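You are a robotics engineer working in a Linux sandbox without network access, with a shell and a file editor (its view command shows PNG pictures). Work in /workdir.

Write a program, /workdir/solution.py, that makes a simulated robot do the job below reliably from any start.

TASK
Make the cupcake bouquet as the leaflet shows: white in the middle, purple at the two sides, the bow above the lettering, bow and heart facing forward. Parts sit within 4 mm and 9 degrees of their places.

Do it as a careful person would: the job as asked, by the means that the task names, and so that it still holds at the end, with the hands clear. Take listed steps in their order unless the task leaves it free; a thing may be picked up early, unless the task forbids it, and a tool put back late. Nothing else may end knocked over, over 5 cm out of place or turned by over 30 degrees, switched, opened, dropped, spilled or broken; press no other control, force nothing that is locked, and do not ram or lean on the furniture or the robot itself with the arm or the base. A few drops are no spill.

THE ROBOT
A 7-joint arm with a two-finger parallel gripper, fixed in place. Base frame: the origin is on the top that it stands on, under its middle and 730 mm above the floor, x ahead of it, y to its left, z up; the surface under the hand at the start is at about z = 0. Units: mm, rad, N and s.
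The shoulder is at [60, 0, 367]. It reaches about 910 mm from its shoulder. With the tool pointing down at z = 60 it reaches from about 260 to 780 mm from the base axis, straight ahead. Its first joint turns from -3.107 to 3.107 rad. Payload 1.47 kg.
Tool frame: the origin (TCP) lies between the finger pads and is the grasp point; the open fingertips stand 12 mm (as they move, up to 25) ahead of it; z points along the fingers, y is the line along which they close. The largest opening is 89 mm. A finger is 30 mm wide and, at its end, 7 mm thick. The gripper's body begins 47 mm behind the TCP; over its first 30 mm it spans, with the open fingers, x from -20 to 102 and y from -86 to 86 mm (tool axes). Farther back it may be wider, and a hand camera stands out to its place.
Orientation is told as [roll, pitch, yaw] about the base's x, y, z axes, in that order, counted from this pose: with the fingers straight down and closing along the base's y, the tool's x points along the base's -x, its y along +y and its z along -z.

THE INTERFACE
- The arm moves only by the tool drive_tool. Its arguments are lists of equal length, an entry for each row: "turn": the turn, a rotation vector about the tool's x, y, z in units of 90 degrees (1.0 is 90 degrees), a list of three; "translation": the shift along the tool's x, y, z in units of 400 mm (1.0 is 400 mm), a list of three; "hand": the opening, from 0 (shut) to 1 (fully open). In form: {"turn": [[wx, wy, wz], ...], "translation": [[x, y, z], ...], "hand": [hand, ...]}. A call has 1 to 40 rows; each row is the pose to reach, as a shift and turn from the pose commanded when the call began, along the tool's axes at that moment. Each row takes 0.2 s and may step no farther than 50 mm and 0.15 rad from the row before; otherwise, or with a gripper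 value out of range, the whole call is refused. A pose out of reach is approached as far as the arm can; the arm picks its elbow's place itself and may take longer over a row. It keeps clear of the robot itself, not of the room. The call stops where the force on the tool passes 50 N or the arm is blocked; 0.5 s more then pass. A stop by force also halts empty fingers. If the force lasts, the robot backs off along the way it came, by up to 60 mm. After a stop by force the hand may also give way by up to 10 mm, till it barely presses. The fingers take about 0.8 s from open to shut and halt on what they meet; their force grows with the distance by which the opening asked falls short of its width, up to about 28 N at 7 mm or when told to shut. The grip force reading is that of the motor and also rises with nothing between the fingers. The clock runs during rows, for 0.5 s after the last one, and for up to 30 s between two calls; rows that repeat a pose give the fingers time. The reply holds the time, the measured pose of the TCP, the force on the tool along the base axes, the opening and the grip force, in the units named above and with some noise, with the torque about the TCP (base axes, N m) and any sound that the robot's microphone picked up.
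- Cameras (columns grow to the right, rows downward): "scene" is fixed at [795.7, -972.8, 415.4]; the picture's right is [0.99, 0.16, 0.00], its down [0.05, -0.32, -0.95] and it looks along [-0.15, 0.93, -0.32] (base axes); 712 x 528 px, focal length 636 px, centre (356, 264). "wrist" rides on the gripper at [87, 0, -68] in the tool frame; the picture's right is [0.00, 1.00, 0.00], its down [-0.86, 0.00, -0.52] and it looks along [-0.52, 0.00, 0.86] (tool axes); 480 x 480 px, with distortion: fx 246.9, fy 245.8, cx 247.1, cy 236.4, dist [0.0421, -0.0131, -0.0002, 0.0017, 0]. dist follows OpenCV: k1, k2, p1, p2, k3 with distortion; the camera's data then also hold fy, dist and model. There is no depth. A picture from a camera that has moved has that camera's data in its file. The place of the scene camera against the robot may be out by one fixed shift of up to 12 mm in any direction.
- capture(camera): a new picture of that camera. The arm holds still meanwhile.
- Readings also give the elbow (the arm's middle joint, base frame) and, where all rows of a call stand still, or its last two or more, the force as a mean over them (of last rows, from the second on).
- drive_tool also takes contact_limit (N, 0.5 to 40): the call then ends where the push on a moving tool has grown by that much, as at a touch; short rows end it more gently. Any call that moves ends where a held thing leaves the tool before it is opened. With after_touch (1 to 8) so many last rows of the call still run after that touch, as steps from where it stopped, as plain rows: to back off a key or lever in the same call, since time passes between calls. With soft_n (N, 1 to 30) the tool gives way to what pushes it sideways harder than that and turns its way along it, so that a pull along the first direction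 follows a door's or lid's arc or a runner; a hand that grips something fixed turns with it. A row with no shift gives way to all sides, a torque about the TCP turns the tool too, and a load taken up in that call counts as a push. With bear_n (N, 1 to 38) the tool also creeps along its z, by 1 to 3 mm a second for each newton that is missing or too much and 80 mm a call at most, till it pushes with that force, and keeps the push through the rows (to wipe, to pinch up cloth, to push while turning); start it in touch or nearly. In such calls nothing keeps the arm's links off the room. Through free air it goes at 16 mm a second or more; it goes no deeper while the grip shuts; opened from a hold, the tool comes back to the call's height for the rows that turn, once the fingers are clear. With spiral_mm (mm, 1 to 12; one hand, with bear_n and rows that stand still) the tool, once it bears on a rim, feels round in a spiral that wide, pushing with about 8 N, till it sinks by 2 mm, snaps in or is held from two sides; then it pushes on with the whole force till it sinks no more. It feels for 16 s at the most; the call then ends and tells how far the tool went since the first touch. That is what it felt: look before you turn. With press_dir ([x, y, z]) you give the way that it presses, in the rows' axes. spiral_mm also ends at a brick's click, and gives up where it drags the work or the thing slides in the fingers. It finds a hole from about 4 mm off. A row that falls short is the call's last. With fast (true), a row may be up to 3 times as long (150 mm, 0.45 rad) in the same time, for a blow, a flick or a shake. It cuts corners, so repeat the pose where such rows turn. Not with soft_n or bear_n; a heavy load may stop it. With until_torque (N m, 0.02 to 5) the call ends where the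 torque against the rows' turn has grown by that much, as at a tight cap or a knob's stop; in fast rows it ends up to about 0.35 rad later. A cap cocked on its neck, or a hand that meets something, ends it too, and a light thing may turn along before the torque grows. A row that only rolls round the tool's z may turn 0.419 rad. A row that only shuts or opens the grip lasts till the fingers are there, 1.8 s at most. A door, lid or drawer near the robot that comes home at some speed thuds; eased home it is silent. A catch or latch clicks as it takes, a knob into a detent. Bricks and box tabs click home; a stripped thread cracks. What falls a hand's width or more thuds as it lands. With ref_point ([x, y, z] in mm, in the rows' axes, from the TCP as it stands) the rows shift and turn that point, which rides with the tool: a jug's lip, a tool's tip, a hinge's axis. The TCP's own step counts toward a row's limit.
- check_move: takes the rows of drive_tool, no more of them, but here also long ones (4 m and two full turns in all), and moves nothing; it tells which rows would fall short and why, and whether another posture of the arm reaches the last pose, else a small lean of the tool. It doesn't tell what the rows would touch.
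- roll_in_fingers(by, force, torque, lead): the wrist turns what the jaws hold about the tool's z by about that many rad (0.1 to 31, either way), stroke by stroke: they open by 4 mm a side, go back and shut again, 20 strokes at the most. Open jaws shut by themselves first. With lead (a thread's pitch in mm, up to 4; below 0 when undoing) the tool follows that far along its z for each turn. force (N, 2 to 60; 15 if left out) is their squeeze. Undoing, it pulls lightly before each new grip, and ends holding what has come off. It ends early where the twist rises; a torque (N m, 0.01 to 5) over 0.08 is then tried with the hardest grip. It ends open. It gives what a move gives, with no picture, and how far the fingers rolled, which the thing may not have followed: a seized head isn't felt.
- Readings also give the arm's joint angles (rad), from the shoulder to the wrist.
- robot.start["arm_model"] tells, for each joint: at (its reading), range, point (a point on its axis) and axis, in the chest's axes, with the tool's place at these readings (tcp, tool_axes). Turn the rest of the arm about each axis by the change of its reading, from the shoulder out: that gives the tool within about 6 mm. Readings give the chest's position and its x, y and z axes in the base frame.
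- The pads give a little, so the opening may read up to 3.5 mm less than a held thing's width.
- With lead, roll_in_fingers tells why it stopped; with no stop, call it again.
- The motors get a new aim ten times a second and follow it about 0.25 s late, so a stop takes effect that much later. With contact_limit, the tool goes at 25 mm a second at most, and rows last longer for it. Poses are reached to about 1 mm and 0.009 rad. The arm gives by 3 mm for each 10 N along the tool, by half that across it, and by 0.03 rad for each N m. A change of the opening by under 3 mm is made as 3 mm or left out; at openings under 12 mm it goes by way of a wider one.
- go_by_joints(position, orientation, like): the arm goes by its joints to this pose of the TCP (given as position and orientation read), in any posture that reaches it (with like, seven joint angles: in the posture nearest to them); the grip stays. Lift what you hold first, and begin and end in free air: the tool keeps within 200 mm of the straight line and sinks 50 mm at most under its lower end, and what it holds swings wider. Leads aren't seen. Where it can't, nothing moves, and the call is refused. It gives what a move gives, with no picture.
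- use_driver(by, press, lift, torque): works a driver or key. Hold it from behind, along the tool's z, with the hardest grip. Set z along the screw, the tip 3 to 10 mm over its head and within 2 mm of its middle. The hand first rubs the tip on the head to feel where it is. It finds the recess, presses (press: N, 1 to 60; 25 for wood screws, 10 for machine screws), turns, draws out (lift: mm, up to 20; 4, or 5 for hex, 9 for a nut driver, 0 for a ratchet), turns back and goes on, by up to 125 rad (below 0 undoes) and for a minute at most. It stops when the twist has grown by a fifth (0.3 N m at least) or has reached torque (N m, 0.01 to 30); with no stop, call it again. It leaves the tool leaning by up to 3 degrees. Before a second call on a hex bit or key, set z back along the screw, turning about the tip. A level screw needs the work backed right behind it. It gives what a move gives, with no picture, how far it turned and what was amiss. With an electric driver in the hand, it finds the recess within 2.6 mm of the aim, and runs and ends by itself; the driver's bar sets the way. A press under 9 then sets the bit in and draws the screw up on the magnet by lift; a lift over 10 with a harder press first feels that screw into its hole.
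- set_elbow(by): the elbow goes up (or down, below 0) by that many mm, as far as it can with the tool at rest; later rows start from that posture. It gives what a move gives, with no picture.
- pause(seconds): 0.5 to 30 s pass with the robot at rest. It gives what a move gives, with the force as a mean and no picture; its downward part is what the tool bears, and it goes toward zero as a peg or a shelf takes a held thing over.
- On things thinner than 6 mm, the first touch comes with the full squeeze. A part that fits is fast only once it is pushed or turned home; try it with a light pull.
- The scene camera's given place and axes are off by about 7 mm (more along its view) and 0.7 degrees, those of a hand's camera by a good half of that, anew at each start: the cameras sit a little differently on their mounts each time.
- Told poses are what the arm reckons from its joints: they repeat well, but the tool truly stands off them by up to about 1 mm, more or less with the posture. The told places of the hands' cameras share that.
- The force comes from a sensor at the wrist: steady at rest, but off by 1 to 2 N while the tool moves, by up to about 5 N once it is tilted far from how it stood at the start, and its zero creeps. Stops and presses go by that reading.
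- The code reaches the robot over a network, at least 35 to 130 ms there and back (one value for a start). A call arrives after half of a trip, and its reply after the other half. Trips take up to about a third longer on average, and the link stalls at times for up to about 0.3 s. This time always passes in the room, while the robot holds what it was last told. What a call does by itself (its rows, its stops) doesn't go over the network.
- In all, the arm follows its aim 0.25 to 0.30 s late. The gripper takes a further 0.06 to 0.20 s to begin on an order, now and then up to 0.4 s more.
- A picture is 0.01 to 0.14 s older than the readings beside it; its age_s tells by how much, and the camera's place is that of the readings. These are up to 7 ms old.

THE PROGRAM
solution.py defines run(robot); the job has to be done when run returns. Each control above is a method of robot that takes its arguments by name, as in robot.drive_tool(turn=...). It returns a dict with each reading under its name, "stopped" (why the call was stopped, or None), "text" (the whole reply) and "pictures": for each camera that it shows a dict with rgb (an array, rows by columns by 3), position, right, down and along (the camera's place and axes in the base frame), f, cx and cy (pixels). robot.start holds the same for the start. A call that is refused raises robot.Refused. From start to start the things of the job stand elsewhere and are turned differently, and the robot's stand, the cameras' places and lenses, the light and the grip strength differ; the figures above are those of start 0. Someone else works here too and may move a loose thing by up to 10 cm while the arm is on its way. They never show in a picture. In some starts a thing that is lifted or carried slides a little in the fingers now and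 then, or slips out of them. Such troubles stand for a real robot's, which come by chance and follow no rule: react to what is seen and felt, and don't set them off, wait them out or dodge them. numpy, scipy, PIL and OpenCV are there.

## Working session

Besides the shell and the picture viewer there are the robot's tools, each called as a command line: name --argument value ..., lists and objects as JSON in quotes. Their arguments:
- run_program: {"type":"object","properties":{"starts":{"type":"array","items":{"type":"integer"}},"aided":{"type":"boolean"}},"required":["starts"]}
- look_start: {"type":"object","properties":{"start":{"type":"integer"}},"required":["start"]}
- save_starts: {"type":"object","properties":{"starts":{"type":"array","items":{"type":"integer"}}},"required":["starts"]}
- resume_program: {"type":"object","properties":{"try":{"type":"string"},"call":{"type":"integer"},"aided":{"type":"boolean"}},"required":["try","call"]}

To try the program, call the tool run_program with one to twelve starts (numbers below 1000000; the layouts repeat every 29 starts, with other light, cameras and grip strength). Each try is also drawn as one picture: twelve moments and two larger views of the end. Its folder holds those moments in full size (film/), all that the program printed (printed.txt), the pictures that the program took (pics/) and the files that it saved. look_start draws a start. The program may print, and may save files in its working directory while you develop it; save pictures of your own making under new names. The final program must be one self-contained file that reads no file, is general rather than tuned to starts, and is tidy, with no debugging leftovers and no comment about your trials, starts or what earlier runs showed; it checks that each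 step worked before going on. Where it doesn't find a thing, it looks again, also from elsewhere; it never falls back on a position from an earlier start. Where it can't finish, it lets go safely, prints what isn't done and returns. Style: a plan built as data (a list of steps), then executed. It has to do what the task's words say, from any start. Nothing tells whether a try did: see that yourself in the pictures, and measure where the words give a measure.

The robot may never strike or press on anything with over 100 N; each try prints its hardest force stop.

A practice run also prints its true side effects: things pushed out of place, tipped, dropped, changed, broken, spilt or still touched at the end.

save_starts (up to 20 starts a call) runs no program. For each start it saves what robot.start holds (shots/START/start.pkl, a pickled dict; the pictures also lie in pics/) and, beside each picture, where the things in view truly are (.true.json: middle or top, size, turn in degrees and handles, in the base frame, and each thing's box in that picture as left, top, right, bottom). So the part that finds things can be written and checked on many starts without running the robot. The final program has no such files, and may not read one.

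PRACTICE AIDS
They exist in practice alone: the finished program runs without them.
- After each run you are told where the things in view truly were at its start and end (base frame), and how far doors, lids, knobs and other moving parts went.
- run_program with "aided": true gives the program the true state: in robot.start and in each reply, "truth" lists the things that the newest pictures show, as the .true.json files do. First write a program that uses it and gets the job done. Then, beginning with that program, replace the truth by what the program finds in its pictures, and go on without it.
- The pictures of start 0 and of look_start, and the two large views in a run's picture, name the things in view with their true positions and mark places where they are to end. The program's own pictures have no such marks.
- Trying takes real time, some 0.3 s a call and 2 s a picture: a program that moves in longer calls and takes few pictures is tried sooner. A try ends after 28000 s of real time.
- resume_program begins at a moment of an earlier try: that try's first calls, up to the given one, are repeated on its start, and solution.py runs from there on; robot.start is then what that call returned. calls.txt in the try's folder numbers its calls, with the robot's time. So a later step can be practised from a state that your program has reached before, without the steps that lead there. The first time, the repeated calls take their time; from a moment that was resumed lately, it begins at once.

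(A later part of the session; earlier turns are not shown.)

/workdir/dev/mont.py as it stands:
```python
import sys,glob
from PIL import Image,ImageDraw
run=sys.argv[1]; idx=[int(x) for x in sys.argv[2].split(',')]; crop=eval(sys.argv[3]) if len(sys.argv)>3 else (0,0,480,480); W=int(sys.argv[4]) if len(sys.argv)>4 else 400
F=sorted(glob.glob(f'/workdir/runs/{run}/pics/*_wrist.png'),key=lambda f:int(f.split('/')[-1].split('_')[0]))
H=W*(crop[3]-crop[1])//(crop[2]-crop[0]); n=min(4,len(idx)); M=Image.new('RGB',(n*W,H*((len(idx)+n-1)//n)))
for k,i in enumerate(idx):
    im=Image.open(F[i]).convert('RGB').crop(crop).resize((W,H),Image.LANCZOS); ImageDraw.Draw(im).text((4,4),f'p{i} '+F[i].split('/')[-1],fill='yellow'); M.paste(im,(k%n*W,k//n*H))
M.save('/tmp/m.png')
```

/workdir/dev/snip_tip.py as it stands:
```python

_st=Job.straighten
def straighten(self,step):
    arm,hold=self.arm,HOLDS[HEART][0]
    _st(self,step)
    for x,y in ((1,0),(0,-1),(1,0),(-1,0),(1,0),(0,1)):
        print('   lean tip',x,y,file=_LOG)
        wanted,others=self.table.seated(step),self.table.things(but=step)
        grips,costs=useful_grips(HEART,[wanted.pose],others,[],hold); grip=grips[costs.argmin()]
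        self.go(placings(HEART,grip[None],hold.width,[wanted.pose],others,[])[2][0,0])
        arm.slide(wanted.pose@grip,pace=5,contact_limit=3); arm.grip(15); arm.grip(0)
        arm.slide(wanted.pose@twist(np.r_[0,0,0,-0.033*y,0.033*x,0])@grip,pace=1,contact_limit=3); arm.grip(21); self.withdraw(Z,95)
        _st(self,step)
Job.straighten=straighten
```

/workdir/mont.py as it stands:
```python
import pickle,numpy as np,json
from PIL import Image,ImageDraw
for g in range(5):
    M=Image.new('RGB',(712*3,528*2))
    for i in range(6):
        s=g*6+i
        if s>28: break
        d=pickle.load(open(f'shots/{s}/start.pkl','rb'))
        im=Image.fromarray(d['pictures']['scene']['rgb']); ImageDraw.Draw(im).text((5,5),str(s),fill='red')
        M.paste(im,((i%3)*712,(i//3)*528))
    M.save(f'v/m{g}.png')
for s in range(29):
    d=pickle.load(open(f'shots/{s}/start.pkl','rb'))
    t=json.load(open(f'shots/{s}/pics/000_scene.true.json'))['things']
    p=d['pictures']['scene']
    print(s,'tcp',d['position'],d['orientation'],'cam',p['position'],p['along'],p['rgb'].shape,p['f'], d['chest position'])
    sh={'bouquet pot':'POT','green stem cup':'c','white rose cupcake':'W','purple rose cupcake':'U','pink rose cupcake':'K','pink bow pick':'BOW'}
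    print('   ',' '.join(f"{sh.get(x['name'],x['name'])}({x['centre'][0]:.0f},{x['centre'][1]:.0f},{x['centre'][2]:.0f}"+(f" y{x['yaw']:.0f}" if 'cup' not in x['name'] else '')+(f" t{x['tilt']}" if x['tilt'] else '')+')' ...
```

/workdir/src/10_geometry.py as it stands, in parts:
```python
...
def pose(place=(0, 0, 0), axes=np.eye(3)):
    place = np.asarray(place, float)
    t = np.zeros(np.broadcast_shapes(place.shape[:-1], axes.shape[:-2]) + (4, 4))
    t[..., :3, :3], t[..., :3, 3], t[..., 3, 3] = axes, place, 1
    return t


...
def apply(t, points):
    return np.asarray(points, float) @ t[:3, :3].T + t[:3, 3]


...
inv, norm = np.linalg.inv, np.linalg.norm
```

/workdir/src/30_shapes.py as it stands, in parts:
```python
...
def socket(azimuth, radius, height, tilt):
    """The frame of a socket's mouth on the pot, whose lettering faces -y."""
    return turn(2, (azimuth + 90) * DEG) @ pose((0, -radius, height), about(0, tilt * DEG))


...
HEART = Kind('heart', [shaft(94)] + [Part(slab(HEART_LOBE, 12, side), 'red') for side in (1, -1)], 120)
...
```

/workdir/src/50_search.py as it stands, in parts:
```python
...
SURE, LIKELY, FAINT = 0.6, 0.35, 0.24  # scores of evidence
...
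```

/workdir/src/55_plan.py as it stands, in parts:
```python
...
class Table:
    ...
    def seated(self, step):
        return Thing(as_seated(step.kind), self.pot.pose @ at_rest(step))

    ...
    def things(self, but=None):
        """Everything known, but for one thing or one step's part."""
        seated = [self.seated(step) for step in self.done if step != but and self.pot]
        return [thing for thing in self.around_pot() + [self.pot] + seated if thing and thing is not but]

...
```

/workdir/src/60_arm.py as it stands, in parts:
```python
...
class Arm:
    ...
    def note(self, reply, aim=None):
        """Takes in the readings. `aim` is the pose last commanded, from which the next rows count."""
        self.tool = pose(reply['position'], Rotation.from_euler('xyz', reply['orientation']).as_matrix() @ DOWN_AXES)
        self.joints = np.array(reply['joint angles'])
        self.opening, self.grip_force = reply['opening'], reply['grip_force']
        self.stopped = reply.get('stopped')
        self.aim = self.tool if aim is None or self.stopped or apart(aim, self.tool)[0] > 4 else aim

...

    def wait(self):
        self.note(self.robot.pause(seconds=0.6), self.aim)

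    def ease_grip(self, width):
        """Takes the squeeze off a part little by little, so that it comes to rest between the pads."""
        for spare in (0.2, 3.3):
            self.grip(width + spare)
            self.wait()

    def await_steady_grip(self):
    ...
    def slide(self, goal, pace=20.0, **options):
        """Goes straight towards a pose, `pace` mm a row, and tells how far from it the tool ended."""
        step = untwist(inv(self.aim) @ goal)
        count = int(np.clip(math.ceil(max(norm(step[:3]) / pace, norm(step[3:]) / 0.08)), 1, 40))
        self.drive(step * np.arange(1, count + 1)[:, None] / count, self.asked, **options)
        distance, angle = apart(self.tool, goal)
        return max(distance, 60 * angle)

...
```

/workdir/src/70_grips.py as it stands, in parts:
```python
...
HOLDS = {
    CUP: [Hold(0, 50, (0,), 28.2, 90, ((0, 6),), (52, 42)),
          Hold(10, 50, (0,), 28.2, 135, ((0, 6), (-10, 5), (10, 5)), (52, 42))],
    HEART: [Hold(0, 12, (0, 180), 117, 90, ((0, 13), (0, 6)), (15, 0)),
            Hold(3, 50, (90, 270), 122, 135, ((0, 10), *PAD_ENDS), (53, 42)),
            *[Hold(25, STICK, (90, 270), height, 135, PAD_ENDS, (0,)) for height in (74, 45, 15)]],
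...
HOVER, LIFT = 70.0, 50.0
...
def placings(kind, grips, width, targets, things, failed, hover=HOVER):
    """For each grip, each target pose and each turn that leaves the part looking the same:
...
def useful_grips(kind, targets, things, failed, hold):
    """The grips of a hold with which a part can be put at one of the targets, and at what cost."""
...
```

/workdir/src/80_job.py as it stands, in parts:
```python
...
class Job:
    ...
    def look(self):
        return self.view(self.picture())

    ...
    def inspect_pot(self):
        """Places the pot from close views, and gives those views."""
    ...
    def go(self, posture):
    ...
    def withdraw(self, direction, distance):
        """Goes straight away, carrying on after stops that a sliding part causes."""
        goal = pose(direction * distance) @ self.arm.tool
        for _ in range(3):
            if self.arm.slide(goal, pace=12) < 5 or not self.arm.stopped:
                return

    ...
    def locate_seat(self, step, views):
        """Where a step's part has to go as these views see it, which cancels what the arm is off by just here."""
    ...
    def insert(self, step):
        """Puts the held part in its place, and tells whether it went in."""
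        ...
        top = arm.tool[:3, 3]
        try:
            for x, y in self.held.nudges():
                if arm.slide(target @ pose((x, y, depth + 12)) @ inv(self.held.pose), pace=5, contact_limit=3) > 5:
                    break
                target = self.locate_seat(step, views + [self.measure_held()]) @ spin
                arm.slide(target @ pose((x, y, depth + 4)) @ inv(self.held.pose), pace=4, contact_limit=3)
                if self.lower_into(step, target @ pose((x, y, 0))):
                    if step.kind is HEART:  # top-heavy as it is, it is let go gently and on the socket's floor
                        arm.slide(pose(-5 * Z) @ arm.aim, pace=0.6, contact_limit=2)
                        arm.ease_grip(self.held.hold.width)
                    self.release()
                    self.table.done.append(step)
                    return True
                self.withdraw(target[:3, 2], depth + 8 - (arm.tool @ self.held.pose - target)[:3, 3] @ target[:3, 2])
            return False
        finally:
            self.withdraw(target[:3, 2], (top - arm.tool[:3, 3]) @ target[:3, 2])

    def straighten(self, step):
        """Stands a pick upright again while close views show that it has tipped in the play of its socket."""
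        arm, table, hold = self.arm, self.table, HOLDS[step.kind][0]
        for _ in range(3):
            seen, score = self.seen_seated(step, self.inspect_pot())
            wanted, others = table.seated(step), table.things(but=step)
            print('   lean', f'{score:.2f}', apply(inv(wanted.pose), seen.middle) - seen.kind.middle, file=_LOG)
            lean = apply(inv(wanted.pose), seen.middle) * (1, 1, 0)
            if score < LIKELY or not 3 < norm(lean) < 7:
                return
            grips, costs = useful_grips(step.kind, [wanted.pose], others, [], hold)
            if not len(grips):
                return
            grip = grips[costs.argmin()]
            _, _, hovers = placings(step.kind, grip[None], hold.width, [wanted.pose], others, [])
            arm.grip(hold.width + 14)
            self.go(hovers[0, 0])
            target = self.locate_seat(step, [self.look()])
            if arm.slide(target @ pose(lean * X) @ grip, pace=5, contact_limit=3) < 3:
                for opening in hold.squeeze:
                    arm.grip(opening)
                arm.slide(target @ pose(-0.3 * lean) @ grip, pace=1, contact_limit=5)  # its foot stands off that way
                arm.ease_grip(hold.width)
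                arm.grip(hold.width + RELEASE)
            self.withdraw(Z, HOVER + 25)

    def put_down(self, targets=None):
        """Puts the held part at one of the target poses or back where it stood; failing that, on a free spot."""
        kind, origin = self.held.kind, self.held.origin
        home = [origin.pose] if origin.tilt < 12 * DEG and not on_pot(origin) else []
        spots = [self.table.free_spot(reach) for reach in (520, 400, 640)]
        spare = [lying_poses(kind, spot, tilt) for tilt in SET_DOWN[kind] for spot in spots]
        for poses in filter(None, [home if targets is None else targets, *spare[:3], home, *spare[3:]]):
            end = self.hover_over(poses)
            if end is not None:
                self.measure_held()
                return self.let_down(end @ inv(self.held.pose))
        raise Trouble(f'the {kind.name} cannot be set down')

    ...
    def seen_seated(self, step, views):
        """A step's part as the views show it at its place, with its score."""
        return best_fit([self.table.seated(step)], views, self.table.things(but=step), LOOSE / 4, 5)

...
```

```bash
cd /workdir && cat > /tmp/e.py <<'E'
import re
P='src/80_job.py'; s=open(P).read()
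a=s.index('    def straighten(self, step):'); b=s.index('    def put_down(self, targets=None):')
s=s[:a]+'''    def straighten(self, step):
        """Stands a pick upright again while close views show that it has tipped in the play of its socket.

        The fingers close in on its head from the sides to which it leans, without gripping it.
        """
        arm, table = self.arm, self.table
        by_faces, by_edges = HOLDS[step.kind][:2]
        for _ in range(4):
            seen, score = self.seen_seated(step, self.inspect_pot())
            wanted, others = table.seated(step), table.things(but=step)
            lean = apply(inv(wanted.pose), seen.middle)[:2]
            print('   lean', f'{score:.2f}', lean, file=_LOG)
            if score < LIKELY or not 3 < norm(lean) < 7:
                return
            hold = by_edges if abs(lean[0]) > 2.2 else by_faces
            grips, costs = useful_grips(step.kind, [wanted.pose], others, [], hold._replace(spots=hold.spots[:1]))
            if not len(grips):
                return
            grip = grips[costs.argmin()]
            _, _, hovers = placings(step.kind, grip[None], hold.width, [wanted.pose], others, [])
            arm.grip(hold.width + 16)
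            self.go(hovers[0, 0])
            if arm.slide(self.locate_seat(step, [self.look()]) @ grip, pace=5, contact_limit=3) < 3:
                arm.grip(hold.width + 1.7)
                arm.wait(1)
                arm.grip(hold.width + 14)
            self.withdraw(Z, HOVER + 25)

'''+s[b:]
open(P,'w').write(s)
import sys; sys.path.insert(0,'dev'); import ed
ed.sub('src/60_arm.py','''    def wait(self):
        self.note(self.robot.pause(seconds=0.6), self.aim)

    def ease_grip(self, width):
        """Takes the squeeze off a part little by little, so that it comes to rest between the pads."""
        for spare in (0.2, 3.3):
            self.grip(width + spare)
            self.wait()
''','''    def wait(self, seconds):
        self.note(self.robot.pause(seconds=seconds), self.aim)
''')
ed.sub('src/60_arm.py','self.wait()','self.wait(0.6)')
ed.sub(P,'''                    if step.kind is HEART:  # top-heavy as it is, it is let go gently and on the socket's floor
                        arm.slide(pose(-5 * Z) @ arm.aim, pace=0.6, contact_limit=2)
                        arm.ease_grip(self.held.hold.width)
''','')
E
python3 /tmp/e.py && diff /tmp/src_076/60_arm.py src/60_arm.py; diff /tmp/src_076/80_job.py src/80_job.py | grep -c '^<'; grep -n "^Hold = " -A1 src/70_grips.py; sed -i 's/((1,0),(0,-1),(1,0),(-1,0),(1,0),(0,1))/((1,0),(-1,-1),(1,1))/' dev/snip_tip.py && sed -i 's/^        self.go(placings/        arm.grip(24); self.go(placings/' dev/snip_tip.py && python3 dev/mkr.py 076_start249 14 '{}' dev/snip_tip.py
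```

```text
120a121,123
>     def wait(self, seconds):
>         self.note(self.robot.pause(seconds=seconds), self.aim)
> 
128c131
<             self.note(self.robot.pause(seconds=0.6), self.aim)
---
>             self.wait(0.6)
1
5:Hold = namedtuple('Hold', [
6-    'cost',
447
```

resume_program --try "076_start249" --call 447 --aided false

```text
start 249: the program ran to its end; ended at 1045 s after 256 calls; force stops 0; side effects: none; picture: runs/087_start249/film.png
truly, at the start (base frame, mm): bouquet pot middle [518.0, -143.0, 59.0], turned 140.0 degrees; green stem cup middle [219.0, 14.0, 19.0], turned 156.0 degrees; green stem cup middle [335.0, 154.0, 29.0], turned -56.0 degrees; green stem cup middle [397.0, 195.0, 29.0], turned -56.0 degrees; green stem cup middle [248.0, -105.0, 19.0], turned 165.0 degrees; green stem cup middle [323.0, -233.0, 19.0], turned -121.0 degrees; green stem cup middle [515.0, 76.0, 20.0], turned 102.0 degrees; green stem cup middle [435.0, 137.0, 29.0], turned -56.0 degrees; white rose cupcake middle [600.0, -384.0, 28.0], turned -154.0 degrees; purple rose cupcake middle [697.0, -414.0, 28.0], turned -107.0 degrees; pink rose cupcake middle [569.0, -321.0, 28.0], turned -60.0 degrees; pink rose cupcake middle [714.0, -502.0, 28.0], turned -93.0 degrees; purple rose cupcake middle [636.0, -289.0, 28.0], turned 34.0 degrees; pink rose cupcake middle [631.0, -447.0, 28.0], turned 81.0 degrees; pink rose cupcake middle [709.0, -200.0, 24.0], turned 117.0 degrees; pink bow pick middle [358.0, 253.0, 55.0], turned -56.0 degrees
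truly, at the end (base frame, mm): bouquet pot middle [518.0, -143.0, 59.0], turned 140.0 degrees; green stem cup middle [516.0, -145.0, 117.0], turned -78.0 degrees; green stem cup middle [505.0, -211.0, 99.0], turned -102.0 degrees; green stem cup middle [568.0, -187.0, 99.0], turned -156.0 degrees; green stem cup middle [527.0, -80.0, 99.0], turned 148.0 degrees; green stem cup middle [454.0, -168.0, 99.0], turned -125.0 degrees; green stem cup middle [579.0, -122.0, 99.0], turned 166.0 degrees; green stem cup middle [465.0, -103.0, 99.0], turned -35.0 degrees; white rose cupcake middle [516.0, -145.0, 145.0], turned -141.0 degrees; purple rose cupcake middle [454.0, -95.0, 124.0], turned 45.0 degrees; pink rose cupcake middle [502.0, -224.0, 124.0], turned -68.0 degrees; pink rose cupcake middle [529.0, -66.0, 124.0], turned 29.0 degrees; purple rose cupcake middle [578.0, -196.0, 124.0], turned -4.0 degrees; pink rose cupcake middle [592.0, -118.0, 124.0], turned 120.0 degrees; pink rose cupcake middle [441.0, -173.0, 124.0], turned 38.0 degrees; pink bow pick middle [578.0, -70.0, 112.0], turned 141.0 degrees
```

```bash
cd /workdir; grep "   lean\|seat heart" runs/087_start249/dev.txt | cut -c1-100; cat runs/087_start249/printed.txt
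```

```text
   seat heart back 1 score 0.62 tilt 0.5 0.5 [-0.62 -0.33  1.5 ] 
   lean 0.55 [-0.29 -0.39]
   lean tip 1 0
   lean 0.60 [ 3.42 -0.39]
   lean 0.64 [ 3.95 -0.21]
   lean 0.62 [ 3.92 -0.28]
   lean 0.61 [-0.28 -0.12]
   lean tip -1 -1
   lean 0.60 [-4.55 -4.78]
   lean 0.62 [-0.1  -5.09]
   lean 0.63 [-0.18 -4.81]
   lean 0.62 [-0.38 -4.9 ]
   lean tip 1 1
   lean 0.58 [4.12 3.61]
   lean 0.65 [0.25 3.46]
   lean 0.59 [-0.43 -0.19]
   seat heart back 3 score 0.58 tilt 0.4 0.6 [-0.57 -0.1  -0.16] 
```

```bash
cd /workdir && cat > /tmp/e.py <<'E'
import sys; sys.path.insert(0,'dev'); import ed
ed.sub('src/80_job.py','''            if arm.slide(self.locate_seat(step, [self.look()]) @ grip, pace=5, contact_limit=3) < 3:
''','''            target = self.locate_seat(step, [self.look()]) @ pose(-lean / 4)  # so that one pad pushes it all the way
            if arm.slide(target @ grip, pace=5, contact_limit=3) < 3:
''','''seen.middle)[:2]
            print('   lean''','''seen.middle) * (1, 1, 0)
            print('   lean''')
E
python3 /tmp/e.py && dev/build.sh final && awk 'length>120' solution.py | wc -l && grep -c "_LOG" solution.py; grep -n "    def straighten" -A28 solution.py | cut -d- -f2-
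```

```text
2115 solution.py
0
0
1972:    def straighten(self, step):
        """Stands a pick upright again while close views show that it has tipped in the play of its socket.

        The fingers close in on its head from the sides to which it leans, without gripping it.
        """
        arm, table = self.arm, self.table
        by_faces, by_edges = HOLDS[step.kind][:2]
        for _ in range(4):
            seen, score = self.seen_seated(step, self.inspect_pot())
            wanted, others = table.seated(step), table.things(but=step)
            lean = apply(inv(wanted.pose), seen.middle) * (1, 1, 0)
            if score < LIKELY or not 3 < norm(lean) < 7:
                return
            hold = by_edges if abs(lean[0]) > 2.2 else by_faces
            grips, costs = useful_grips(step.kind, [wanted.pose], others, [], hold._replace(spots=hold.spots[:1]))
            if not len(grips):
                return
            grip = grips[costs.argmin()]
            _, _, hovers = placings(step.kind, grip[None], hold.width, [wanted.pose], others, [])
            arm.grip(hold.width + 16)
            self.go(hovers[0, 0])
            target = self.locate_seat(step, [self.look()]) @ pose(-lean / 4)  # so that one pad pushes it all the way
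            if arm.slide(target @ grip, pace=5, contact_limit=3) < 3:
                arm.grip(hold.width + 1.7)
                arm.wait(1)
                arm.grip(hold.width + 14)
            self.withdraw(Z, HOVER + 25)

    def put_down(self, targets=None):
```

run_program --starts '[272,273,274,275,276,277,278,279,280,281,282,283]' --aided false

```text
start 272: the program ran to its end; ended at 775 s after 583 calls; force stops 0; side effects: none; picture: runs/088_start272/film.png
truly, at the start (base frame, mm): bouquet pot middle [442.0, -74.0, 59.0], turned -135.0 degrees; green stem cup middle [726.0, 307.0, 15.0], turned 149.0 degrees; green stem cup middle [475.0, 322.0, 19.0], turned 139.0 degrees; green stem cup middle [721.0, 113.0, 29.0], turned -133.0 degrees; green stem cup middle [396.0, 229.0, 19.0], turned -72.0 degrees; green stem cup middle [265.0, 89.0, 19.0], turned -51.0 degrees; green stem cup middle [638.0, -21.0, 20.0], turned 138.0 degrees; green stem cup middle [645.0, 111.0, 24.0], turned 20.0 degrees; white rose cupcake middle [175.0, -172.0, 28.0], turned 148.0 degrees; purple rose cupcake middle [230.0, -316.0, 26.0], turned -115.0 degrees; pink rose cupcake middle [211.0, -112.0, 28.0], turned -118.0 degrees; pink rose cupcake middle [101.0, -291.0, 28.0], turned -71.0 degrees; purple rose cupcake middle [292.0, -127.0, 28.0], turned -23.0 degrees; pink rose cupcake middle [138.0, -232.0, 28.0], turned 23.0 degrees; pink rose cupcake middle [417.0, -243.0, 24.0], turned -7.0 degrees; pink bow pick middle [769.0, 164.0, 55.0], turned -133.0 degrees
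truly, at the end (base frame, mm): bouquet pot middle [442.0, -75.0, 59.0], turned -135.0 degrees; green stem cup middle [445.0, -77.0, 117.0], turned 145.0 degrees; green stem cup middle [398.0, -124.0, 99.0], turned 10.0 degrees; green stem cup middle [462.0, -141.0, 99.0], turned -151.0 degrees; green stem cup middle [509.0, -93.0, 99.0], turned -36.0 degrees; green stem cup middle [381.0, -60.0, 99.0], turned -24.0 degrees; green stem cup middle [491.0, -30.0, 99.0], turned -85.0 degrees; green stem cup middle [427.0, -13.0, 99.0], turned 139.0 degrees; white rose cupcake middle [444.0, -77.0, 145.0], turned -149.0 degrees; purple rose cupcake middle [501.0, -20.0, 124.0], turned -59.0 degrees; pink rose cupcake middle [368.0, -56.0, 124.0], turned -84.0 degrees; pink rose cupcake middle [522.0, -97.0, 124.0], turned -34.0 degrees; purple rose cupcake middle [388.0, -134.0, 124.0], turned 29.0 degrees; pink rose cupcake middle [423.0, 0.0, 124.0], turned 135.0 degrees; pink rose cupcake middle [466.0, -153.0, 124.0], turned 51.0 degrees; pink bow pick middle [376.0, -8.0, 112.0], turned -135.0 degrees

start 273: the program ran to its end; ended at 666 s after 509 calls; force stops 0; side effects: none; picture: runs/088_start273/film.png
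truly, at the start (base frame, mm): bouquet pot middle [470.0, -49.0, 59.0], turned 53.0 degrees; green stem cup middle [553.0, 379.0, 19.0], turned -124.0 degrees; green stem cup middle [477.0, 203.0, 19.0], turned -93.0 degrees; green stem cup middle [668.0, 166.0, 29.0], turned -135.0 degrees; green stem cup middle [566.0, 169.0, 29.0], turned -135.0 degrees; green stem cup middle [517.0, 119.0, 29.0], turned -135.0 degrees; green stem cup middle [643.0, -23.0, 19.0], turned 29.0 degrees; green stem cup middle [619.0, 117.0, 29.0], turned -135.0 degrees; white rose cupcake middle [223.0, -130.0, 28.0], turned 145.0 degrees; purple rose cupcake middle [258.0, -375.0, 24.0], turned 50.0 degrees; pink rose cupcake middle [262.0, -72.0, 28.0], turned -121.0 degrees; pink rose cupcake middle [152.0, -310.0, 26.0], turned -112.0 degrees; purple rose cupcake middle [301.0, -144.0, 28.0], turned 74.0 degrees; pink rose cupcake middle [183.0, -187.0, 28.0], turned 20.0 degrees; pink rose cupcake middle [406.0, -228.0, 24.0], turned -124.0 degrees; pink bow pick middle [718.0, 216.0, 55.0], turned -135.0 degrees
truly, at the end (base frame, mm): bouquet pot middle [501.0, -93.0, 59.0], turned 51.0 degrees; green stem cup middle [475.0, -29.0, 99.0], turned -134.0 degrees; green stem cup middle [458.0, -143.0, 99.0], turned -177.0 degrees; green stem cup middle [523.0, -153.0, 99.0], turned -162.0 degrees; green stem cup middle [499.0, -92.0, 117.0], turned -143.0 degrees; green stem cup middle [433.0, -81.0, 99.0], turned 111.0 degrees; green stem cup middle [540.0, -39.0, 99.0], turned 50.0 degrees; green stem cup middle [565.0, -101.0, 99.0], turned 140.0 degrees; white rose cupcake middle [499.0, -92.0, 145.0], turned 168.0 degrees; purple rose cupcake middle [449.0, -154.0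, 124.0], turned 55.0 degrees; pink rose cupcake middle [527.0, -166.0, 124.0], turned -129.0 degrees; pink rose cupcake middle [419.0, -79.0, 124.0], turned -55.0 degrees; purple rose cupcake middle [549.0, -29.0, 124.0], turned 79.0 degrees; pink rose cupcake middle [578.0, -102.0, 124.0], turned 44.0 degrees; pink rose cupcake middle [470.0, -16.0, 124.0], turned -21.0 degrees; pink bow pick middle [575.0, -152.0, 112.0], turned -129.0 degrees

start 274: the program ran to its end; ended at 818 s after 580 calls; force stops 0; side effects: none; picture: runs/088_start274/film.png
truly, at the start (base frame, mm): bouquet pot middle [355.0, -318.0, 59.0], turned 101.0 degrees; green stem cup middle [680.0, -64.0, 19.0], turned 159.0 degrees; green stem cup middle [658.0, -134.0, 16.0], turned 120.0 degrees; green stem cup middle [636.0, -391.0, 19.0], turned -72.0 degrees; green stem cup middle [570.0, -181.0, 29.0], turned -180.0 degrees; green stem cup middle [500.0, -181.0, 29.0], turned -180.0 degrees; green stem cup middle [451.0, -485.0, 19.0], turned 45.0 degrees; green stem cup middle [612.0, -255.0, 23.0], turned -95.0 degrees; white rose cupcake middle [89.0, -254.0, 28.0], turned 78.0 degrees; purple rose cupcake middle [5.0, -311.0, 28.0], turned 125.0 degrees; pink rose cupcake middle [326.0, -108.0, 24.0], turned -157.0 degrees; pink rose cupcake middle [-48.0, -224.0, 28.0], turned -141.0 degrees; purple rose cupcake middle [147.0, -360.0, 28.0], turned -66.0 degrees; pink rose cupcake middle [21.0, -239.0, 28.0], turned -47.0 degrees; pink rose cupcake middle [73.0, -326.0, 28.0], turned 0.0 degrees; pink bow pick middle [710.0, -255.0, 55.0], turned -180.0 degrees
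truly, at the end (base frame, mm): bouquet pot middle [355.0, -318.0, 59.0], turned 101.0 degrees; green stem cup middle [365.0, -384.0, 99.0], turned 72.0 degrees; green stem cup middle [352.0, -319.0, 117.0], turned 71.0 degrees; green stem cup middle [302.0, -362.0, 99.0], turned -115.0 degrees; green stem cup middle [415.0, -340.0, 99.0], turned 97.0 degrees; green stem cup middle [289.0, -297.0, 99.0], turned 84.0 degrees; green stem cup middle [339.0, -254.0, 99.0], turned 39.0 degrees; green stem cup middle [402.0, -275.0, 99.0], turned -126.0 degrees; white rose cupcake middle [351.0, -318.0, 145.0], turned 125.0 degrees; purple rose cupcake middle [337.0, -240.0, 124.0], turned -120.0 degrees; pink rose cupcake middle [276.0, -293.0, 124.0], turned 159.0 degrees; pink rose cupcake middle [428.0, -345.0, 124.0], turned -69.0 degrees; purple rose cupcake middle [368.0, -397.0, 124.0], turned -28.0 degrees; pink rose cupcake middle [412.0, -266.0, 124.0], turned 62.0 degrees; pink rose cupcake middle [292.0, -371.0, 124.0], turned 25.0 degrees; pink bow pick middle [447.0, -299.0, 112.0], turned 102.0 degrees

start 275: the program ran to its end; ended at 767 s after 563 calls; force stops 0; side effects: none; picture: runs/088_start275/film.png
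truly, at the start (base frame, mm): bouquet pot middle [405.0, -31.0, 59.0], turned -135.0 degrees; green stem cup middle [595.0, 361.0, 19.0], turned 149.0 degrees; green stem cup middle [678.0, 137.0, 29.0], turned -112.0 degrees; green stem cup middle [747.0, 110.0, 29.0], turned -112.0 degrees; green stem cup middle [652.0, 73.0, 29.0], turned -112.0 degrees; green stem cup middle [626.0, 8.0, 29.0], turned -112.0 degrees; green stem cup middle [662.0, -53.0, 15.0], turned -1.0 degrees; green stem cup middle [721.0, 45.0, 29.0], turned -112.0 degrees; white rose cupcake middle [209.0, -167.0, 28.0], turned 131.0 degrees; purple rose cupcake middle [273.0, -365.0, 24.0], turned 43.0 degrees; pink rose cupcake middle [261.0, -120.0, 28.0], turned -135.0 degrees; pink rose cupcake middle [104.0, -259.0, 28.0], turned -88.0 degrees; purple rose cupcake middle [493.0, -139.0, 24.0], turned -149.0 degrees; pink rose cupcake middle [156.0, -213.0, 28.0], turned 6.0 degrees; pink rose cupcake middle [287.0, -203.0, 28.0], turned 145.0 degrees; pink bow pick middle [773.0, 175.0, 55.0], turned -112.0 degrees
truly, at the end (base frame, mm): bouquet pot middle [405.0, -31.0, 59.0], turned -135.0 degrees; green stem cup middle [360.0, -81.0, 99.0], turned 44.0 degrees; green stem cup middle [471.0, -50.0, 99.0], turned -97.0 degrees; green stem cup middle [343.0, -17.0, 99.0], turned 38.0 degrees; green stem cup middle [453.0, 14.0, 99.0], turned -128.0 degrees; green stem cup middle [425.0, -97.0, 99.0], turned 171.0 degrees; green stem cup middle [407.0, -33.0, 117.0], turned 81.0 degrees; green stem cup middle [389.0, 31.0, 99.0], turned -144.0 degrees; white rose cupcake middle [406.0, -33.0, 145.0], turned -167.0 degrees; purple rose cupcake middle [350.0, -90.0, 124.0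], turned 75.0 degrees; pink rose cupcake middle [330.0, -12.0, 124.0], turned -43.0 degrees; pink rose cupcake middle [429.0, -111.0, 124.0], turned 5.0 degrees; purple rose cupcake middle [463.0, 24.0, 124.0], turned -83.0 degrees; pink rose cupcake middle [387.0, 44.0, 124.0], turned 114.0 degrees; pink rose cupcake middle [484.0, -53.0, 124.0], turned -126.0 degrees; pink bow pick middle [338.0, 35.0, 112.0], turned -135.0 degrees

start 276: the program ran to its end; ended at 908 s after 618 calls; force stops 0; side effects: none; picture: runs/088_start276/film.png
truly, at the start (base frame, mm): bouquet pot middle [389.0, -32.0, 59.0], turned -131.0 degrees; green stem cup middle [617.0, 412.0, 27.0], turned -50.0 degrees; green stem cup middle [513.0, 279.0, 29.0], turned -126.0 degrees; green stem cup middle [573.0, 235.0, 29.0], turned -126.0 degrees; green stem cup middle [472.0, 223.0, 29.0], turned -126.0 degrees; green stem cup middle [430.0, 167.0, 29.0], turned -126.0 degrees; green stem cup middle [539.0, 116.0, 16.0], turned -122.0 degrees; green stem cup middle [686.0, 94.0, 19.0], turned -3.0 degrees; white rose cupcake middle [135.0, -175.0, 28.0], turned 147.0 degrees; purple rose cupcake middle [260.0, -325.0, 24.0], turned -133.0 degrees; pink rose cupcake middle [174.0, -117.0, 28.0], turned -119.0 degrees; pink rose cupcake middle [59.0, -292.0, 28.0], turned -72.0 degrees; purple rose cupcake middle [276.0, -155.0, 28.0], turned 164.0 degrees; pink rose cupcake middle [97.0, -234.0, 28.0], turned 22.0 degrees; pink rose cupcake middle [197.0, -216.0, 28.0], turned 69.0 degrees; pink bow pick middle [614.0, 292.0, 55.0], turned -126.0 degrees
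truly, at the end (base frame, mm): bouquet pot middle [389.0, -32.0, 59.0], turned -131.0 degrees; green stem cup middle [370.0, 29.0, 99.0], turned -166.0 degrees; green stem cup middle [435.0, 16.0, 99.0], turned -131.0 degrees; green stem cup middle [391.0, -34.0, 117.0], turned 168.0 degrees; green stem cup middle [456.0, -47.0, 99.0], turned -128.0 degrees; green stem cup middle [347.0, -84.0, 99.0], turned 167.0 degrees; green stem cup middle [326.0, -21.0, 99.0], turned 103.0 degrees; green stem cup middle [412.0, -97.0, 99.0], turned -22.0 degrees; white rose cupcake middle [392.0, -34.0, 145.0], turned -145.0 degrees; purple rose cupcake middle [444.0, 26.0, 124.0], turned -66.0 degrees; pink rose cupcake middle [313.0, -18.0, 124.0], turned -114.0 degrees; pink rose cupcake middle [470.0, -49.0, 124.0], turned -38.0 degrees; purple rose cupcake middle [338.0, -94.0, 124.0], turned 175.0 degrees; pink rose cupcake middle [366.0, 42.0, 124.0], turned 152.0 degrees; pink rose cupcake middle [417.0, -110.0, 124.0], turned 112.0 degrees; pink bow pick middle [318.0, 29.0, 112.0], turned -131.0 degrees

start 277: the program ran to its end; ended at 726 s after 528 calls; force stops 0; side effects: none; picture: runs/088_start277/film.png
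truly, at the start (base frame, mm): bouquet pot middle [288.0, -364.0, 59.0], turned -3.0 degrees; green stem cup middle [680.0, -155.0, 20.0], turned 8.0 degrees; green stem cup middle [586.0, -78.0, 19.0], turned -94.0 degrees; green stem cup middle [589.0, -267.0, 29.0], turned -179.0 degrees; green stem cup middle [577.0, -165.0, 20.0], turned -40.0 degrees; green stem cup middle [488.0, -81.0, 19.0], turned -60.0 degrees; green stem cup middle [422.0, -261.0, 20.0], turned -170.0 degrees; green stem cup middle [519.0, -269.0, 29.0], turned -179.0 degrees; white rose cupcake middle [70.0, -186.0, 28.0], turned 90.0 degrees; purple rose cupcake middle [16.0, -359.0, 24.0], turned -67.0 degrees; pink rose cupcake middle [308.0, -181.0, 24.0], turned -63.0 degrees; pink rose cupcake middle [-70.0, -186.0, 28.0], turned -129.0 degrees; purple rose cupcake middle [140.0, -260.0, 28.0], turned -82.0 degrees; pink rose cupcake middle [0.0, -186.0, 28.0], turned -35.0 degrees; pink rose cupcake middle [70.0, -260.0, 28.0], turned 12.0 degrees; pink bow pick middle [659.0, -265.0, 55.0], turned -179.0 degrees
truly, at the end (base frame, mm): bouquet pot middle [288.0, -364.0, 59.0], turned -3.0 degrees; green stem cup middle [318.0, -420.0, 99.0], turned -101.0 degrees; green stem cup middle [324.0, -305.0, 99.0], turned -122.0 degrees; green stem cup middle [252.0, -417.0, 99.0], turned 96.0 degrees; green stem cup middle [288.0, -361.0, 117.0], turned -61.0 degrees; green stem cup middle [258.0, -302.0, 99.0], turned -69.0 degrees; green stem cup middle [354.0, -365.0, 99.0], turned 76.0 degrees; green stem cup middle [222.0, -357.0, 99.0], turned 74.0 degrees; white rose cupcake middle [289.0, -362.0, 145.0], turned 145.0 degrees; purple rose cupcake middle [209.0, -357.0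, 124.0], turned -59.0 degrees; pink rose cupcake middle [332.0, -294.0, 124.0], turned -46.0 degrees; pink rose cupcake middle [245.0, -428.0, 124.0], turned -49.0 degrees; purple rose cupcake middle [368.0, -365.0, 124.0], turned -31.0 degrees; pink rose cupcake middle [324.0, -432.0, 124.0], turned -37.0 degrees; pink rose cupcake middle [252.0, -289.0, 124.0], turned 67.0 degrees; pink bow pick middle [283.0, -458.0, 112.0], turned -3.0 degrees

start 278: the program ran to its end; ended at 829 s after 600 calls; force stops 0; side effects: none; picture: runs/088_start278/film.png
truly, at the start (base frame, mm): bouquet pot middle [518.0, -143.0, 59.0], turned 140.0 degrees; green stem cup middle [219.0, 14.0, 19.0], turned 156.0 degrees; green stem cup middle [335.0, 154.0, 29.0], turned -56.0 degrees; green stem cup middle [397.0, 195.0, 29.0], turned -56.0 degrees; green stem cup middle [248.0, -105.0, 19.0], turned 165.0 degrees; green stem cup middle [323.0, -233.0, 19.0], turned -121.0 degrees; green stem cup middle [515.0, 76.0, 20.0], turned 102.0 degrees; green stem cup middle [435.0, 137.0, 29.0], turned -56.0 degrees; white rose cupcake middle [600.0, -384.0, 28.0], turned -154.0 degrees; purple rose cupcake middle [697.0, -414.0, 28.0], turned -107.0 degrees; pink rose cupcake middle [569.0, -321.0, 28.0], turned -60.0 degrees; pink rose cupcake middle [714.0, -502.0, 28.0], turned -93.0 degrees; purple rose cupcake middle [636.0, -289.0, 28.0], turned 34.0 degrees; pink rose cupcake middle [631.0, -447.0, 28.0], turned 81.0 degrees; pink rose cupcake middle [709.0, -200.0, 24.0], turned 117.0 degrees; pink bow pick middle [358.0, 253.0, 55.0], turned -56.0 degrees
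truly, at the end (base frame, mm): bouquet pot middle [518.0, -143.0, 59.0], turned 140.0 degrees; green stem cup middle [516.0, -145.0, 117.0], turned 133.0 degrees; green stem cup middle [568.0, -187.0, 99.0], turned -36.0 degrees; green stem cup middle [505.0, -211.0, 99.0], turned -84.0 degrees; green stem cup middle [527.0, -80.0, 99.0], turned 169.0 degrees; green stem cup middle [454.0, -168.0, 99.0], turned -145.0 degrees; green stem cup middle [578.0, -122.0, 99.0], turned -172.0 degrees; green stem cup middle [465.0, -103.0, 99.0], turned -35.0 degrees; white rose cupcake middle [515.0, -145.0, 145.0], turned -136.0 degrees; purple rose cupcake middle [454.0, -94.0, 124.0], turned -87.0 degrees; pink rose cupcake middle [503.0, -224.0, 124.0], turned -68.0 degrees; pink rose cupcake middle [530.0, -66.0, 124.0], turned 93.0 degrees; purple rose cupcake middle [578.0, -196.0, 124.0], turned -7.0 degrees; pink rose cupcake middle [591.0, -118.0, 124.0], turned 134.0 degrees; pink rose cupcake middle [442.0, -173.0, 124.0], turned 32.0 degrees; pink bow pick middle [578.0, -70.0, 112.0], turned 140.0 degrees

start 279: the program ran to its end; ended at 814 s after 617 calls; force stops 0; side effects: none; picture: runs/088_start279/film.png
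truly, at the start (base frame, mm): bouquet pot middle [351.0, -439.0, 59.0], turned -83.0 degrees; green stem cup middle [797.0, -230.0, 27.0], turned 172.0 degrees; green stem cup middle [722.0, -264.0, 23.0], turned 92.0 degrees; green stem cup middle [664.0, -309.0, 29.0], turned -177.0 degrees; green stem cup middle [591.0, -239.0, 29.0], turned -177.0 degrees; green stem cup middle [521.0, -243.0, 29.0], turned -177.0 degrees; green stem cup middle [501.0, -410.0, 19.0], turned -79.0 degrees; green stem cup middle [562.0, -313.0, 27.0], turned 172.0 degrees; white rose cupcake middle [116.0, -212.0, 28.0], turned 80.0 degrees; purple rose cupcake middle [23.0, -325.0, 26.0], turned 96.0 degrees; pink rose cupcake middle [185.0, -224.0, 28.0], turned 174.0 degrees; pink rose cupcake middle [-22.0, -189.0, 28.0], turned -139.0 degrees; purple rose cupcake middle [173.0, -297.0, 28.0], turned -92.0 degrees; pink rose cupcake middle [47.0, -201.0, 28.0], turned -45.0 degrees; pink rose cupcake middle [136.0, -411.0, 24.0], turned -147.0 degrees; pink bow pick middle [734.0, -306.0, 55.0], turned -177.0 degrees
truly, at the end (base frame, mm): bouquet pot middle [351.0, -439.0, 59.0], turned -83.0 degrees; green stem cup middle [301.0, -478.0, 99.0], turned -9.0 degrees; green stem cup middle [354.0, -438.0, 117.0], turned 0.0 degrees; green stem cup middle [293.0, -413.0, 99.0], turned -137.0 degrees; green stem cup middle [415.0, -464.0, 99.0], turned -150.0 degrees; green stem cup middle [407.0, -398.0, 99.0], turned 155.0 degrees; green stem cup middle [362.0, -504.0, 99.0], turned 21.0 degrees; green stem cup middle [346.0, -372.0, 99.0], turned 124.0 degrees; white rose cupcake middle [353.0, -437.0, 145.0], turned 117.0 degrees; purple rose cupcake middle [364.0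, -517.0, 124.0], turned 15.0 degrees; pink rose cupcake middle [427.0, -469.0, 124.0], turned -91.0 degrees; pink rose cupcake middle [280.0, -407.0, 124.0], turned -129.0 degrees; purple rose cupcake middle [344.0, -358.0, 124.0], turned -72.0 degrees; pink rose cupcake middle [290.0, -487.0, 124.0], turned 72.0 degrees; pink rose cupcake middle [418.0, -389.0, 124.0], turned -66.0 degrees; pink bow pick middle [258.0, -450.0, 112.0], turned -83.0 degrees

start 280: the program ran to its end; ended at 669 s after 508 calls; force stops 0; side effects: none; picture: runs/088_start280/film.png
truly, at the start (base frame, mm): bouquet pot middle [461.0, -60.0, 59.0], turned -141.0 degrees; green stem cup middle [661.0, 315.0, 20.0], turned 35.0 degrees; green stem cup middle [616.0, 218.0, 29.0], turned -135.0 degrees; green stem cup middle [642.0, 132.0, 23.0], turned -16.0 degrees; green stem cup middle [566.0, 169.0, 29.0], turned -135.0 degrees; green stem cup middle [355.0, 183.0, 19.0], turned 33.0 degrees; green stem cup middle [569.0, 67.0, 29.0], turned -135.0 degrees; green stem cup middle [665.0, -23.0, 19.0], turned -61.0 degrees; white rose cupcake middle [219.0, -129.0, 28.0], turned 129.0 degrees; purple rose cupcake middle [197.0, -256.0, 28.0], turned -96.0 degrees; pink rose cupcake middle [273.0, -85.0, 28.0], turned -137.0 degrees; pink rose cupcake middle [110.0, -217.0, 28.0], turned -90.0 degrees; purple rose cupcake middle [346.0, -181.0, 27.0], turned -7.0 degrees; pink rose cupcake middle [164.0, -173.0, 28.0], turned 4.0 degrees; pink rose cupcake middle [320.0, -294.0, 24.0], turned 67.0 degrees; pink bow pick middle [718.0, 216.0, 55.0], turned -135.0 degrees
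truly, at the end (base frame, mm): bouquet pot middle [461.0, -60.0, 59.0], turned -141.0 degrees; green stem cup middle [463.0, -62.0, 117.0], turned 23.0 degrees; green stem cup middle [515.0, -20.0, 99.0], turned -111.0 degrees; green stem cup middle [401.0, -38.0, 99.0], turned -167.0 degrees; green stem cup middle [525.0, -86.0, 99.0], turned -121.0 degrees; green stem cup middle [453.0, 4.0, 99.0], turned 13.0 degrees; green stem cup middle [411.0, -104.0, 99.0], turned -145.0 degrees; green stem cup middle [473.0, -128.0, 99.0], turned -67.0 degrees; white rose cupcake middle [464.0, -63.0, 145.0], turned 166.0 degrees; purple rose cupcake middle [401.0, -112.0, 124.0], turned -84.0 degrees; pink rose cupcake middle [450.0, 17.0, 124.0], turned -23.0 degrees; pink rose cupcake middle [475.0, -141.0, 124.0], turned 1.0 degrees; purple rose cupcake middle [526.0, -13.0, 124.0], turned 111.0 degrees; pink rose cupcake middle [388.0, -34.0, 124.0], turned 84.0 degrees; pink rose cupcake middle [537.0, -91.0, 124.0], turned 109.0 degrees; pink bow pick middle [402.0, 13.0, 112.0], turned -141.0 degrees

start 281: the program ran to its end; ended at 760 s after 533 calls; force stops 0; side effects: none; picture: runs/088_start281/film.png
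truly, at the start (base frame, mm): bouquet pot middle [397.0, -415.0, 59.0], turned 174.0 degrees; green stem cup middle [706.0, -145.0, 19.0], turned 74.0 degrees; green stem cup middle [690.0, -281.0, 29.0], turned -180.0 degrees; green stem cup middle [690.0, -355.0, 29.0], turned -180.0 degrees; green stem cup middle [620.0, -281.0, 29.0], turned -180.0 degrees; green stem cup middle [550.0, -281.0, 29.0], turned -180.0 degrees; green stem cup middle [565.0, -448.0, 19.0], turned 165.0 degrees; green stem cup middle [590.0, -545.0, 19.0], turned 88.0 degrees; white rose cupcake middle [125.0, -267.0, 28.0], turned 98.0 degrees; purple rose cupcake middle [124.0, -494.0, 24.0], turned -72.0 degrees; pink rose cupcake middle [194.0, -257.0, 28.0], turned -168.0 degrees; pink rose cupcake middle [-50.0, -343.0, 27.0], turned 100.0 degrees; purple rose cupcake middle [204.0, -330.0, 28.0], turned -74.0 degrees; pink rose cupcake middle [55.0, -277.0, 28.0], turned -27.0 degrees; pink rose cupcake middle [221.0, -517.0, 24.0], turned 120.0 degrees; pink bow pick middle [760.0, -355.0, 55.0], turned -180.0 degrees
truly, at the end (base frame, mm): bouquet pot middle [397.0, -415.0, 59.0], turned 174.0 degrees; green stem cup middle [423.0, -479.0, 99.0], turned 52.0 degrees; green stem cup middle [436.0, -365.0, 99.0], turned -145.0 degrees; green stem cup middle [370.0, -358.0, 99.0], turned -22.0 degrees; green stem cup middle [331.0, -411.0, 99.0], turned 129.0 degrees; green stem cup middle [463.0, -426.0, 99.0], turned -125.0 degrees; green stem cup middle [357.0, -472.0, 99.0], turned 156.0 degrees; green stem cup middle [397.0, -418.0, 117.0], turned -9.0 degrees; white rose cupcake middle [397.0, -417.0, 145.0], turned 122.0 degrees; purple rose cupcake middle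 [317.0, -410.0, 124.0], turned -119.0 degrees; pink rose cupcake middle [444.0, -354.0, 124.0], turned 177.0 degrees; pink rose cupcake middle [350.0, -483.0, 124.0], turned 159.0 degrees; purple rose cupcake middle [476.0, -428.0, 124.0], turned 69.0 degrees; pink rose cupcake middle [364.0, -346.0, 124.0], turned 61.0 degrees; pink rose cupcake middle [429.0, -492.0, 124.0], turned -84.0 degrees; pink bow pick middle [406.0, -322.0, 112.0], turned 175.0 degrees

start 282: the program ran to its end; ended at 813 s after 591 calls; force stops 0; side effects: none; picture: runs/088_start282/film.png
truly, at the start (base frame, mm): bouquet pot middle [373.0, -149.0, 59.0], turned -87.0 degrees; green stem cup middle [787.0, -200.0, 27.0], turned 149.0 degrees; green stem cup middle [660.0, -188.0, 20.0], turned 170.0 degrees; green stem cup middle [662.0, -289.0, 29.0], turned 176.0 degrees; green stem cup middle [598.0, -12.0, 19.0], turned 5.0 degrees; green stem cup middle [544.0, -101.0, 19.0], turned -162.0 degrees; green stem cup middle [522.0, -280.0, 29.0], turned 176.0 degrees; green stem cup middle [592.0, -285.0, 29.0], turned 176.0 degrees; white rose cupcake middle [170.0, -186.0, 28.0], turned 90.0 degrees; purple rose cupcake middle [78.0, -310.0, 26.0], turned 39.0 degrees; pink rose cupcake middle [-59.0, -242.0, 24.0], turned 111.0 degrees; purple rose cupcake middle [240.0, -260.0, 28.0], turned -82.0 degrees; pink rose cupcake middle [100.0, -186.0, 28.0], turned -35.0 degrees; pink rose cupcake middle [246.0, -362.0, 24.0], turned -157.0 degrees; pink bow pick middle [732.0, -294.0, 55.0], turned 176.0 degrees; red heart pick middle [807.0, -298.0, 76.0], turned 176.0 degrees
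truly, at the end (base frame, mm): bouquet pot middle [373.0, -149.0, 59.0], turned -88.0 degrees; green stem cup middle [320.0, -184.0, 99.0], turned -69.0 degrees; green stem cup middle [376.0, -149.0, 117.0], turned -162.0 degrees; green stem cup middle [317.0, -118.0, 99.0], turned -31.0 degrees; green stem cup middle [432.0, -113.0, 99.0], turned 68.0 degrees; green stem cup middle [373.0, -83.0, 99.0], turned -158.0 degrees; green stem cup middle [379.0, -215.0, 99.0], turned 150.0 degrees; green stem cup middle [435.0, -179.0, 99.0], turned -111.0 degrees; white rose cupcake middle [377.0, -149.0, 145.0], turned 137.0 degrees; purple rose cupcake middle [373.0, -69.0, 124.0], turned -167.0 degrees; pink rose cupcake middle [444.0, -105.0, 124.0], turned -97.0 degrees; pink rose cupcake middle [305.0, -111.0, 124.0], turned -163.0 degrees; purple rose cupcake middle [379.0, -229.0, 124.0], turned -38.0 degrees; pink rose cupcake middle [309.0, -192.0, 124.0], turned -61.0 degrees; pink rose cupcake middle [447.0, -186.0, 124.0], turned -154.0 degrees; pink bow pick middle [279.0, -152.0, 112.0], turned -88.0 degrees

start 283: the program ran to its end; ended at 736 s after 556 calls; force stops 0; side effects: none; picture: runs/088_start283/film.png
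truly, at the start (base frame, mm): bouquet pot middle [299.0, 33.0, 59.0], turned 49.0 degrees; green stem cup middle [530.0, 322.0, 19.0], turned 125.0 degrees; green stem cup middle [446.0, 275.0, 19.0], turned -161.0 degrees; green stem cup middle [598.0, 166.0, 29.0], turned -135.0 degrees; green stem cup middle [496.0, 169.0, 29.0], turned -135.0 degrees; green stem cup middle [446.0, 119.0, 29.0], turned -135.0 degrees; green stem cup middle [568.0, -128.0, 19.0], turned -24.0 degrees; green stem cup middle [548.0, 117.0, 29.0], turned -135.0 degrees; white rose cupcake middle [150.0, -155.0, 28.0], turned 137.0 degrees; purple rose cupcake middle [271.0, -399.0, 24.0], turned -48.0 degrees; pink rose cupcake middle [198.0, -104.0, 28.0], turned -129.0 degrees; pink rose cupcake middle [54.0, -256.0, 28.0], turned -82.0 degrees; purple rose cupcake middle [394.0, -193.0, 24.0], turned 149.0 degrees; pink rose cupcake middle [102.0, -206.0, 28.0], turned 12.0 degrees; pink rose cupcake middle [296.0, -297.0, 24.0], turned 53.0 degrees; pink bow pick middle [647.0, 216.0, 55.0], turned -135.0 degrees
truly, at the end (base frame, mm): bouquet pot middle [299.0, 33.0, 59.0], turned 49.0 degrees; green stem cup middle [319.0, -27.0, 99.0], turned 71.0 degrees; green stem cup middle [253.0, -15.0, 99.0], turned -165.0 degrees; green stem cup middle [362.0, 23.0, 99.0], turned -75.0 degrees; green stem cup middle [232.0, 48.0, 99.0], turned -44.0 degrees; green stem cup middle [275.0, 98.0, 99.0], turned -156.0 degrees; green stem cup middle [340.0, 85.0, 99.0], turned 34.0 degrees; green stem cup middle [297.0, 36.0, 117.0], turned -129.0 degrees; white rose cupcake middle [298.0, 36.0, 145.0], turned -161.0 degrees; purple rose cupcake middle [349.0, 96.0, 124.0],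 turned 19.0 degrees; pink rose cupcake middle [376.0, 20.0, 124.0], turned -55.0 degrees; pink rose cupcake middle [270.0, 111.0, 124.0], turned 116.0 degrees; purple rose cupcake middle [244.0, -25.0, 124.0], turned 117.0 degrees; pink rose cupcake middle [218.0, 51.0, 124.0], turned -153.0 degrees; pink rose cupcake middle [323.0, -41.0, 124.0], turned 86.0 degrees; pink bow pick middle [370.0, -28.0, 112.0], turned 50.0 degrees
```

```bash
cd /workdir && cat runs/088_start*/printed.txt; cp solution.py /tmp/solution_final_088.py; cp -r src /tmp/src_088; cat > /tmp/p088.txt <<'E'
{272:(445,-77,-135),273:(499,-92,51),274:(352,-319,101),275:(407,-33,-135),276:(391,-34,-131),277:(288,-361,-3),278:(516,-145,140),279:(354,-438,-83),280:(463,-62,-141),281:(397,-418,174),282:(376,-149,-88),283:(297,36,49)}
E
cd dev && python3 endfit.py 088 /tmp/p088.txt; python3 mont.py 088_start273 -28,-27,-26,-25,-24,-23,-22,-21,-20,-19,-18,-17,-16,-15,-14,-13,-12,-11,-10,-9,-8,-7,-6,-1 "(0,0,480,480)" 260; ls -d ../runs/* | awk -F start '$2%29==12{printf "%s ",$0}'
```

```text
272 pot off [-0.6  0.2] | heart sc 0.74 middle 0.9 head 0.9 ang 0.2 | bow sc 0.69 middle 1.4 head 2.6 ang 2.1
273 pot off [-0.2  0.3] | heart sc 0.76 middle 1.9 head 2.5 ang 0.8 | bow sc 0.66 middle 1.3 head 2.6 ang 2.4
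274 pot off [-0.7  0.3] | heart sc 0.65 middle 0.3 head 0.3 ang 0.1 | bow sc 0.67 middle 1.5 head 3.1 ang 2.9
275 pot off [-0.5  0.7] | heart sc 0.72 middle 1.6 head 2.9 ang 1.5 | bow sc 0.72 middle 1.0 head 2.1 ang 2.2
276 pot off [1.5 0.5] | heart sc 0.64 middle 2.2 head 3.3 ang 1.3 | bow sc 0.67 middle 1.6 head 3.3 ang 3.3
277 pot off [ 0.2 -0. ] | heart sc 0.71 middle 0.6 head 0.5 ang 0.2 | bow sc 0.70 middle 1.6 head 3.2 ang 2.9
278 pot off [1.5 0.6] | heart sc 0.57 middle 1.9 head 3.1 ang 1.5 | bow sc 0.70 middle 1.5 head 2.5 ang 1.9
279 pot off [0.4 0.4] | heart sc 0.68 middle 0.5 head 0.3 ang 0.4 | bow sc 0.65 middle 1.4 head 3.4 ang 3.5
280 pot off [-0.8 -0.3] | heart sc 0.66 middle 1.2 head 0.9 ang 0.7 | bow sc 0.68 middle 1.4 head 3.0 ang 3.1
281 pot off [ 0.6 -0.9] | heart sc 0.77 middle 0.7 head 0.8 ang 0.2 | bow sc 0.71 middle 1.5 head 3.4 ang 3.4
282 pot off [-0.3  0.9] | heart sc 0.64 middle 2.4 head 4.8 ang 2.7 | bow sc 0.67 middle 1.5 head 3.1 ang 3.3
283 pot off [-0.   0.2] | heart sc 0.47 middle 1.7 head 2.1 ang 0.9 | bow sc 0.69 middle 1.6 head 2.9 ang 2.4
../runs/004_start12 ../runs/035_start12 ../runs/045_start70 ../runs/056_start99 ../runs/066_start186 ../runs/074_start244 ../runs/088_start273 
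```

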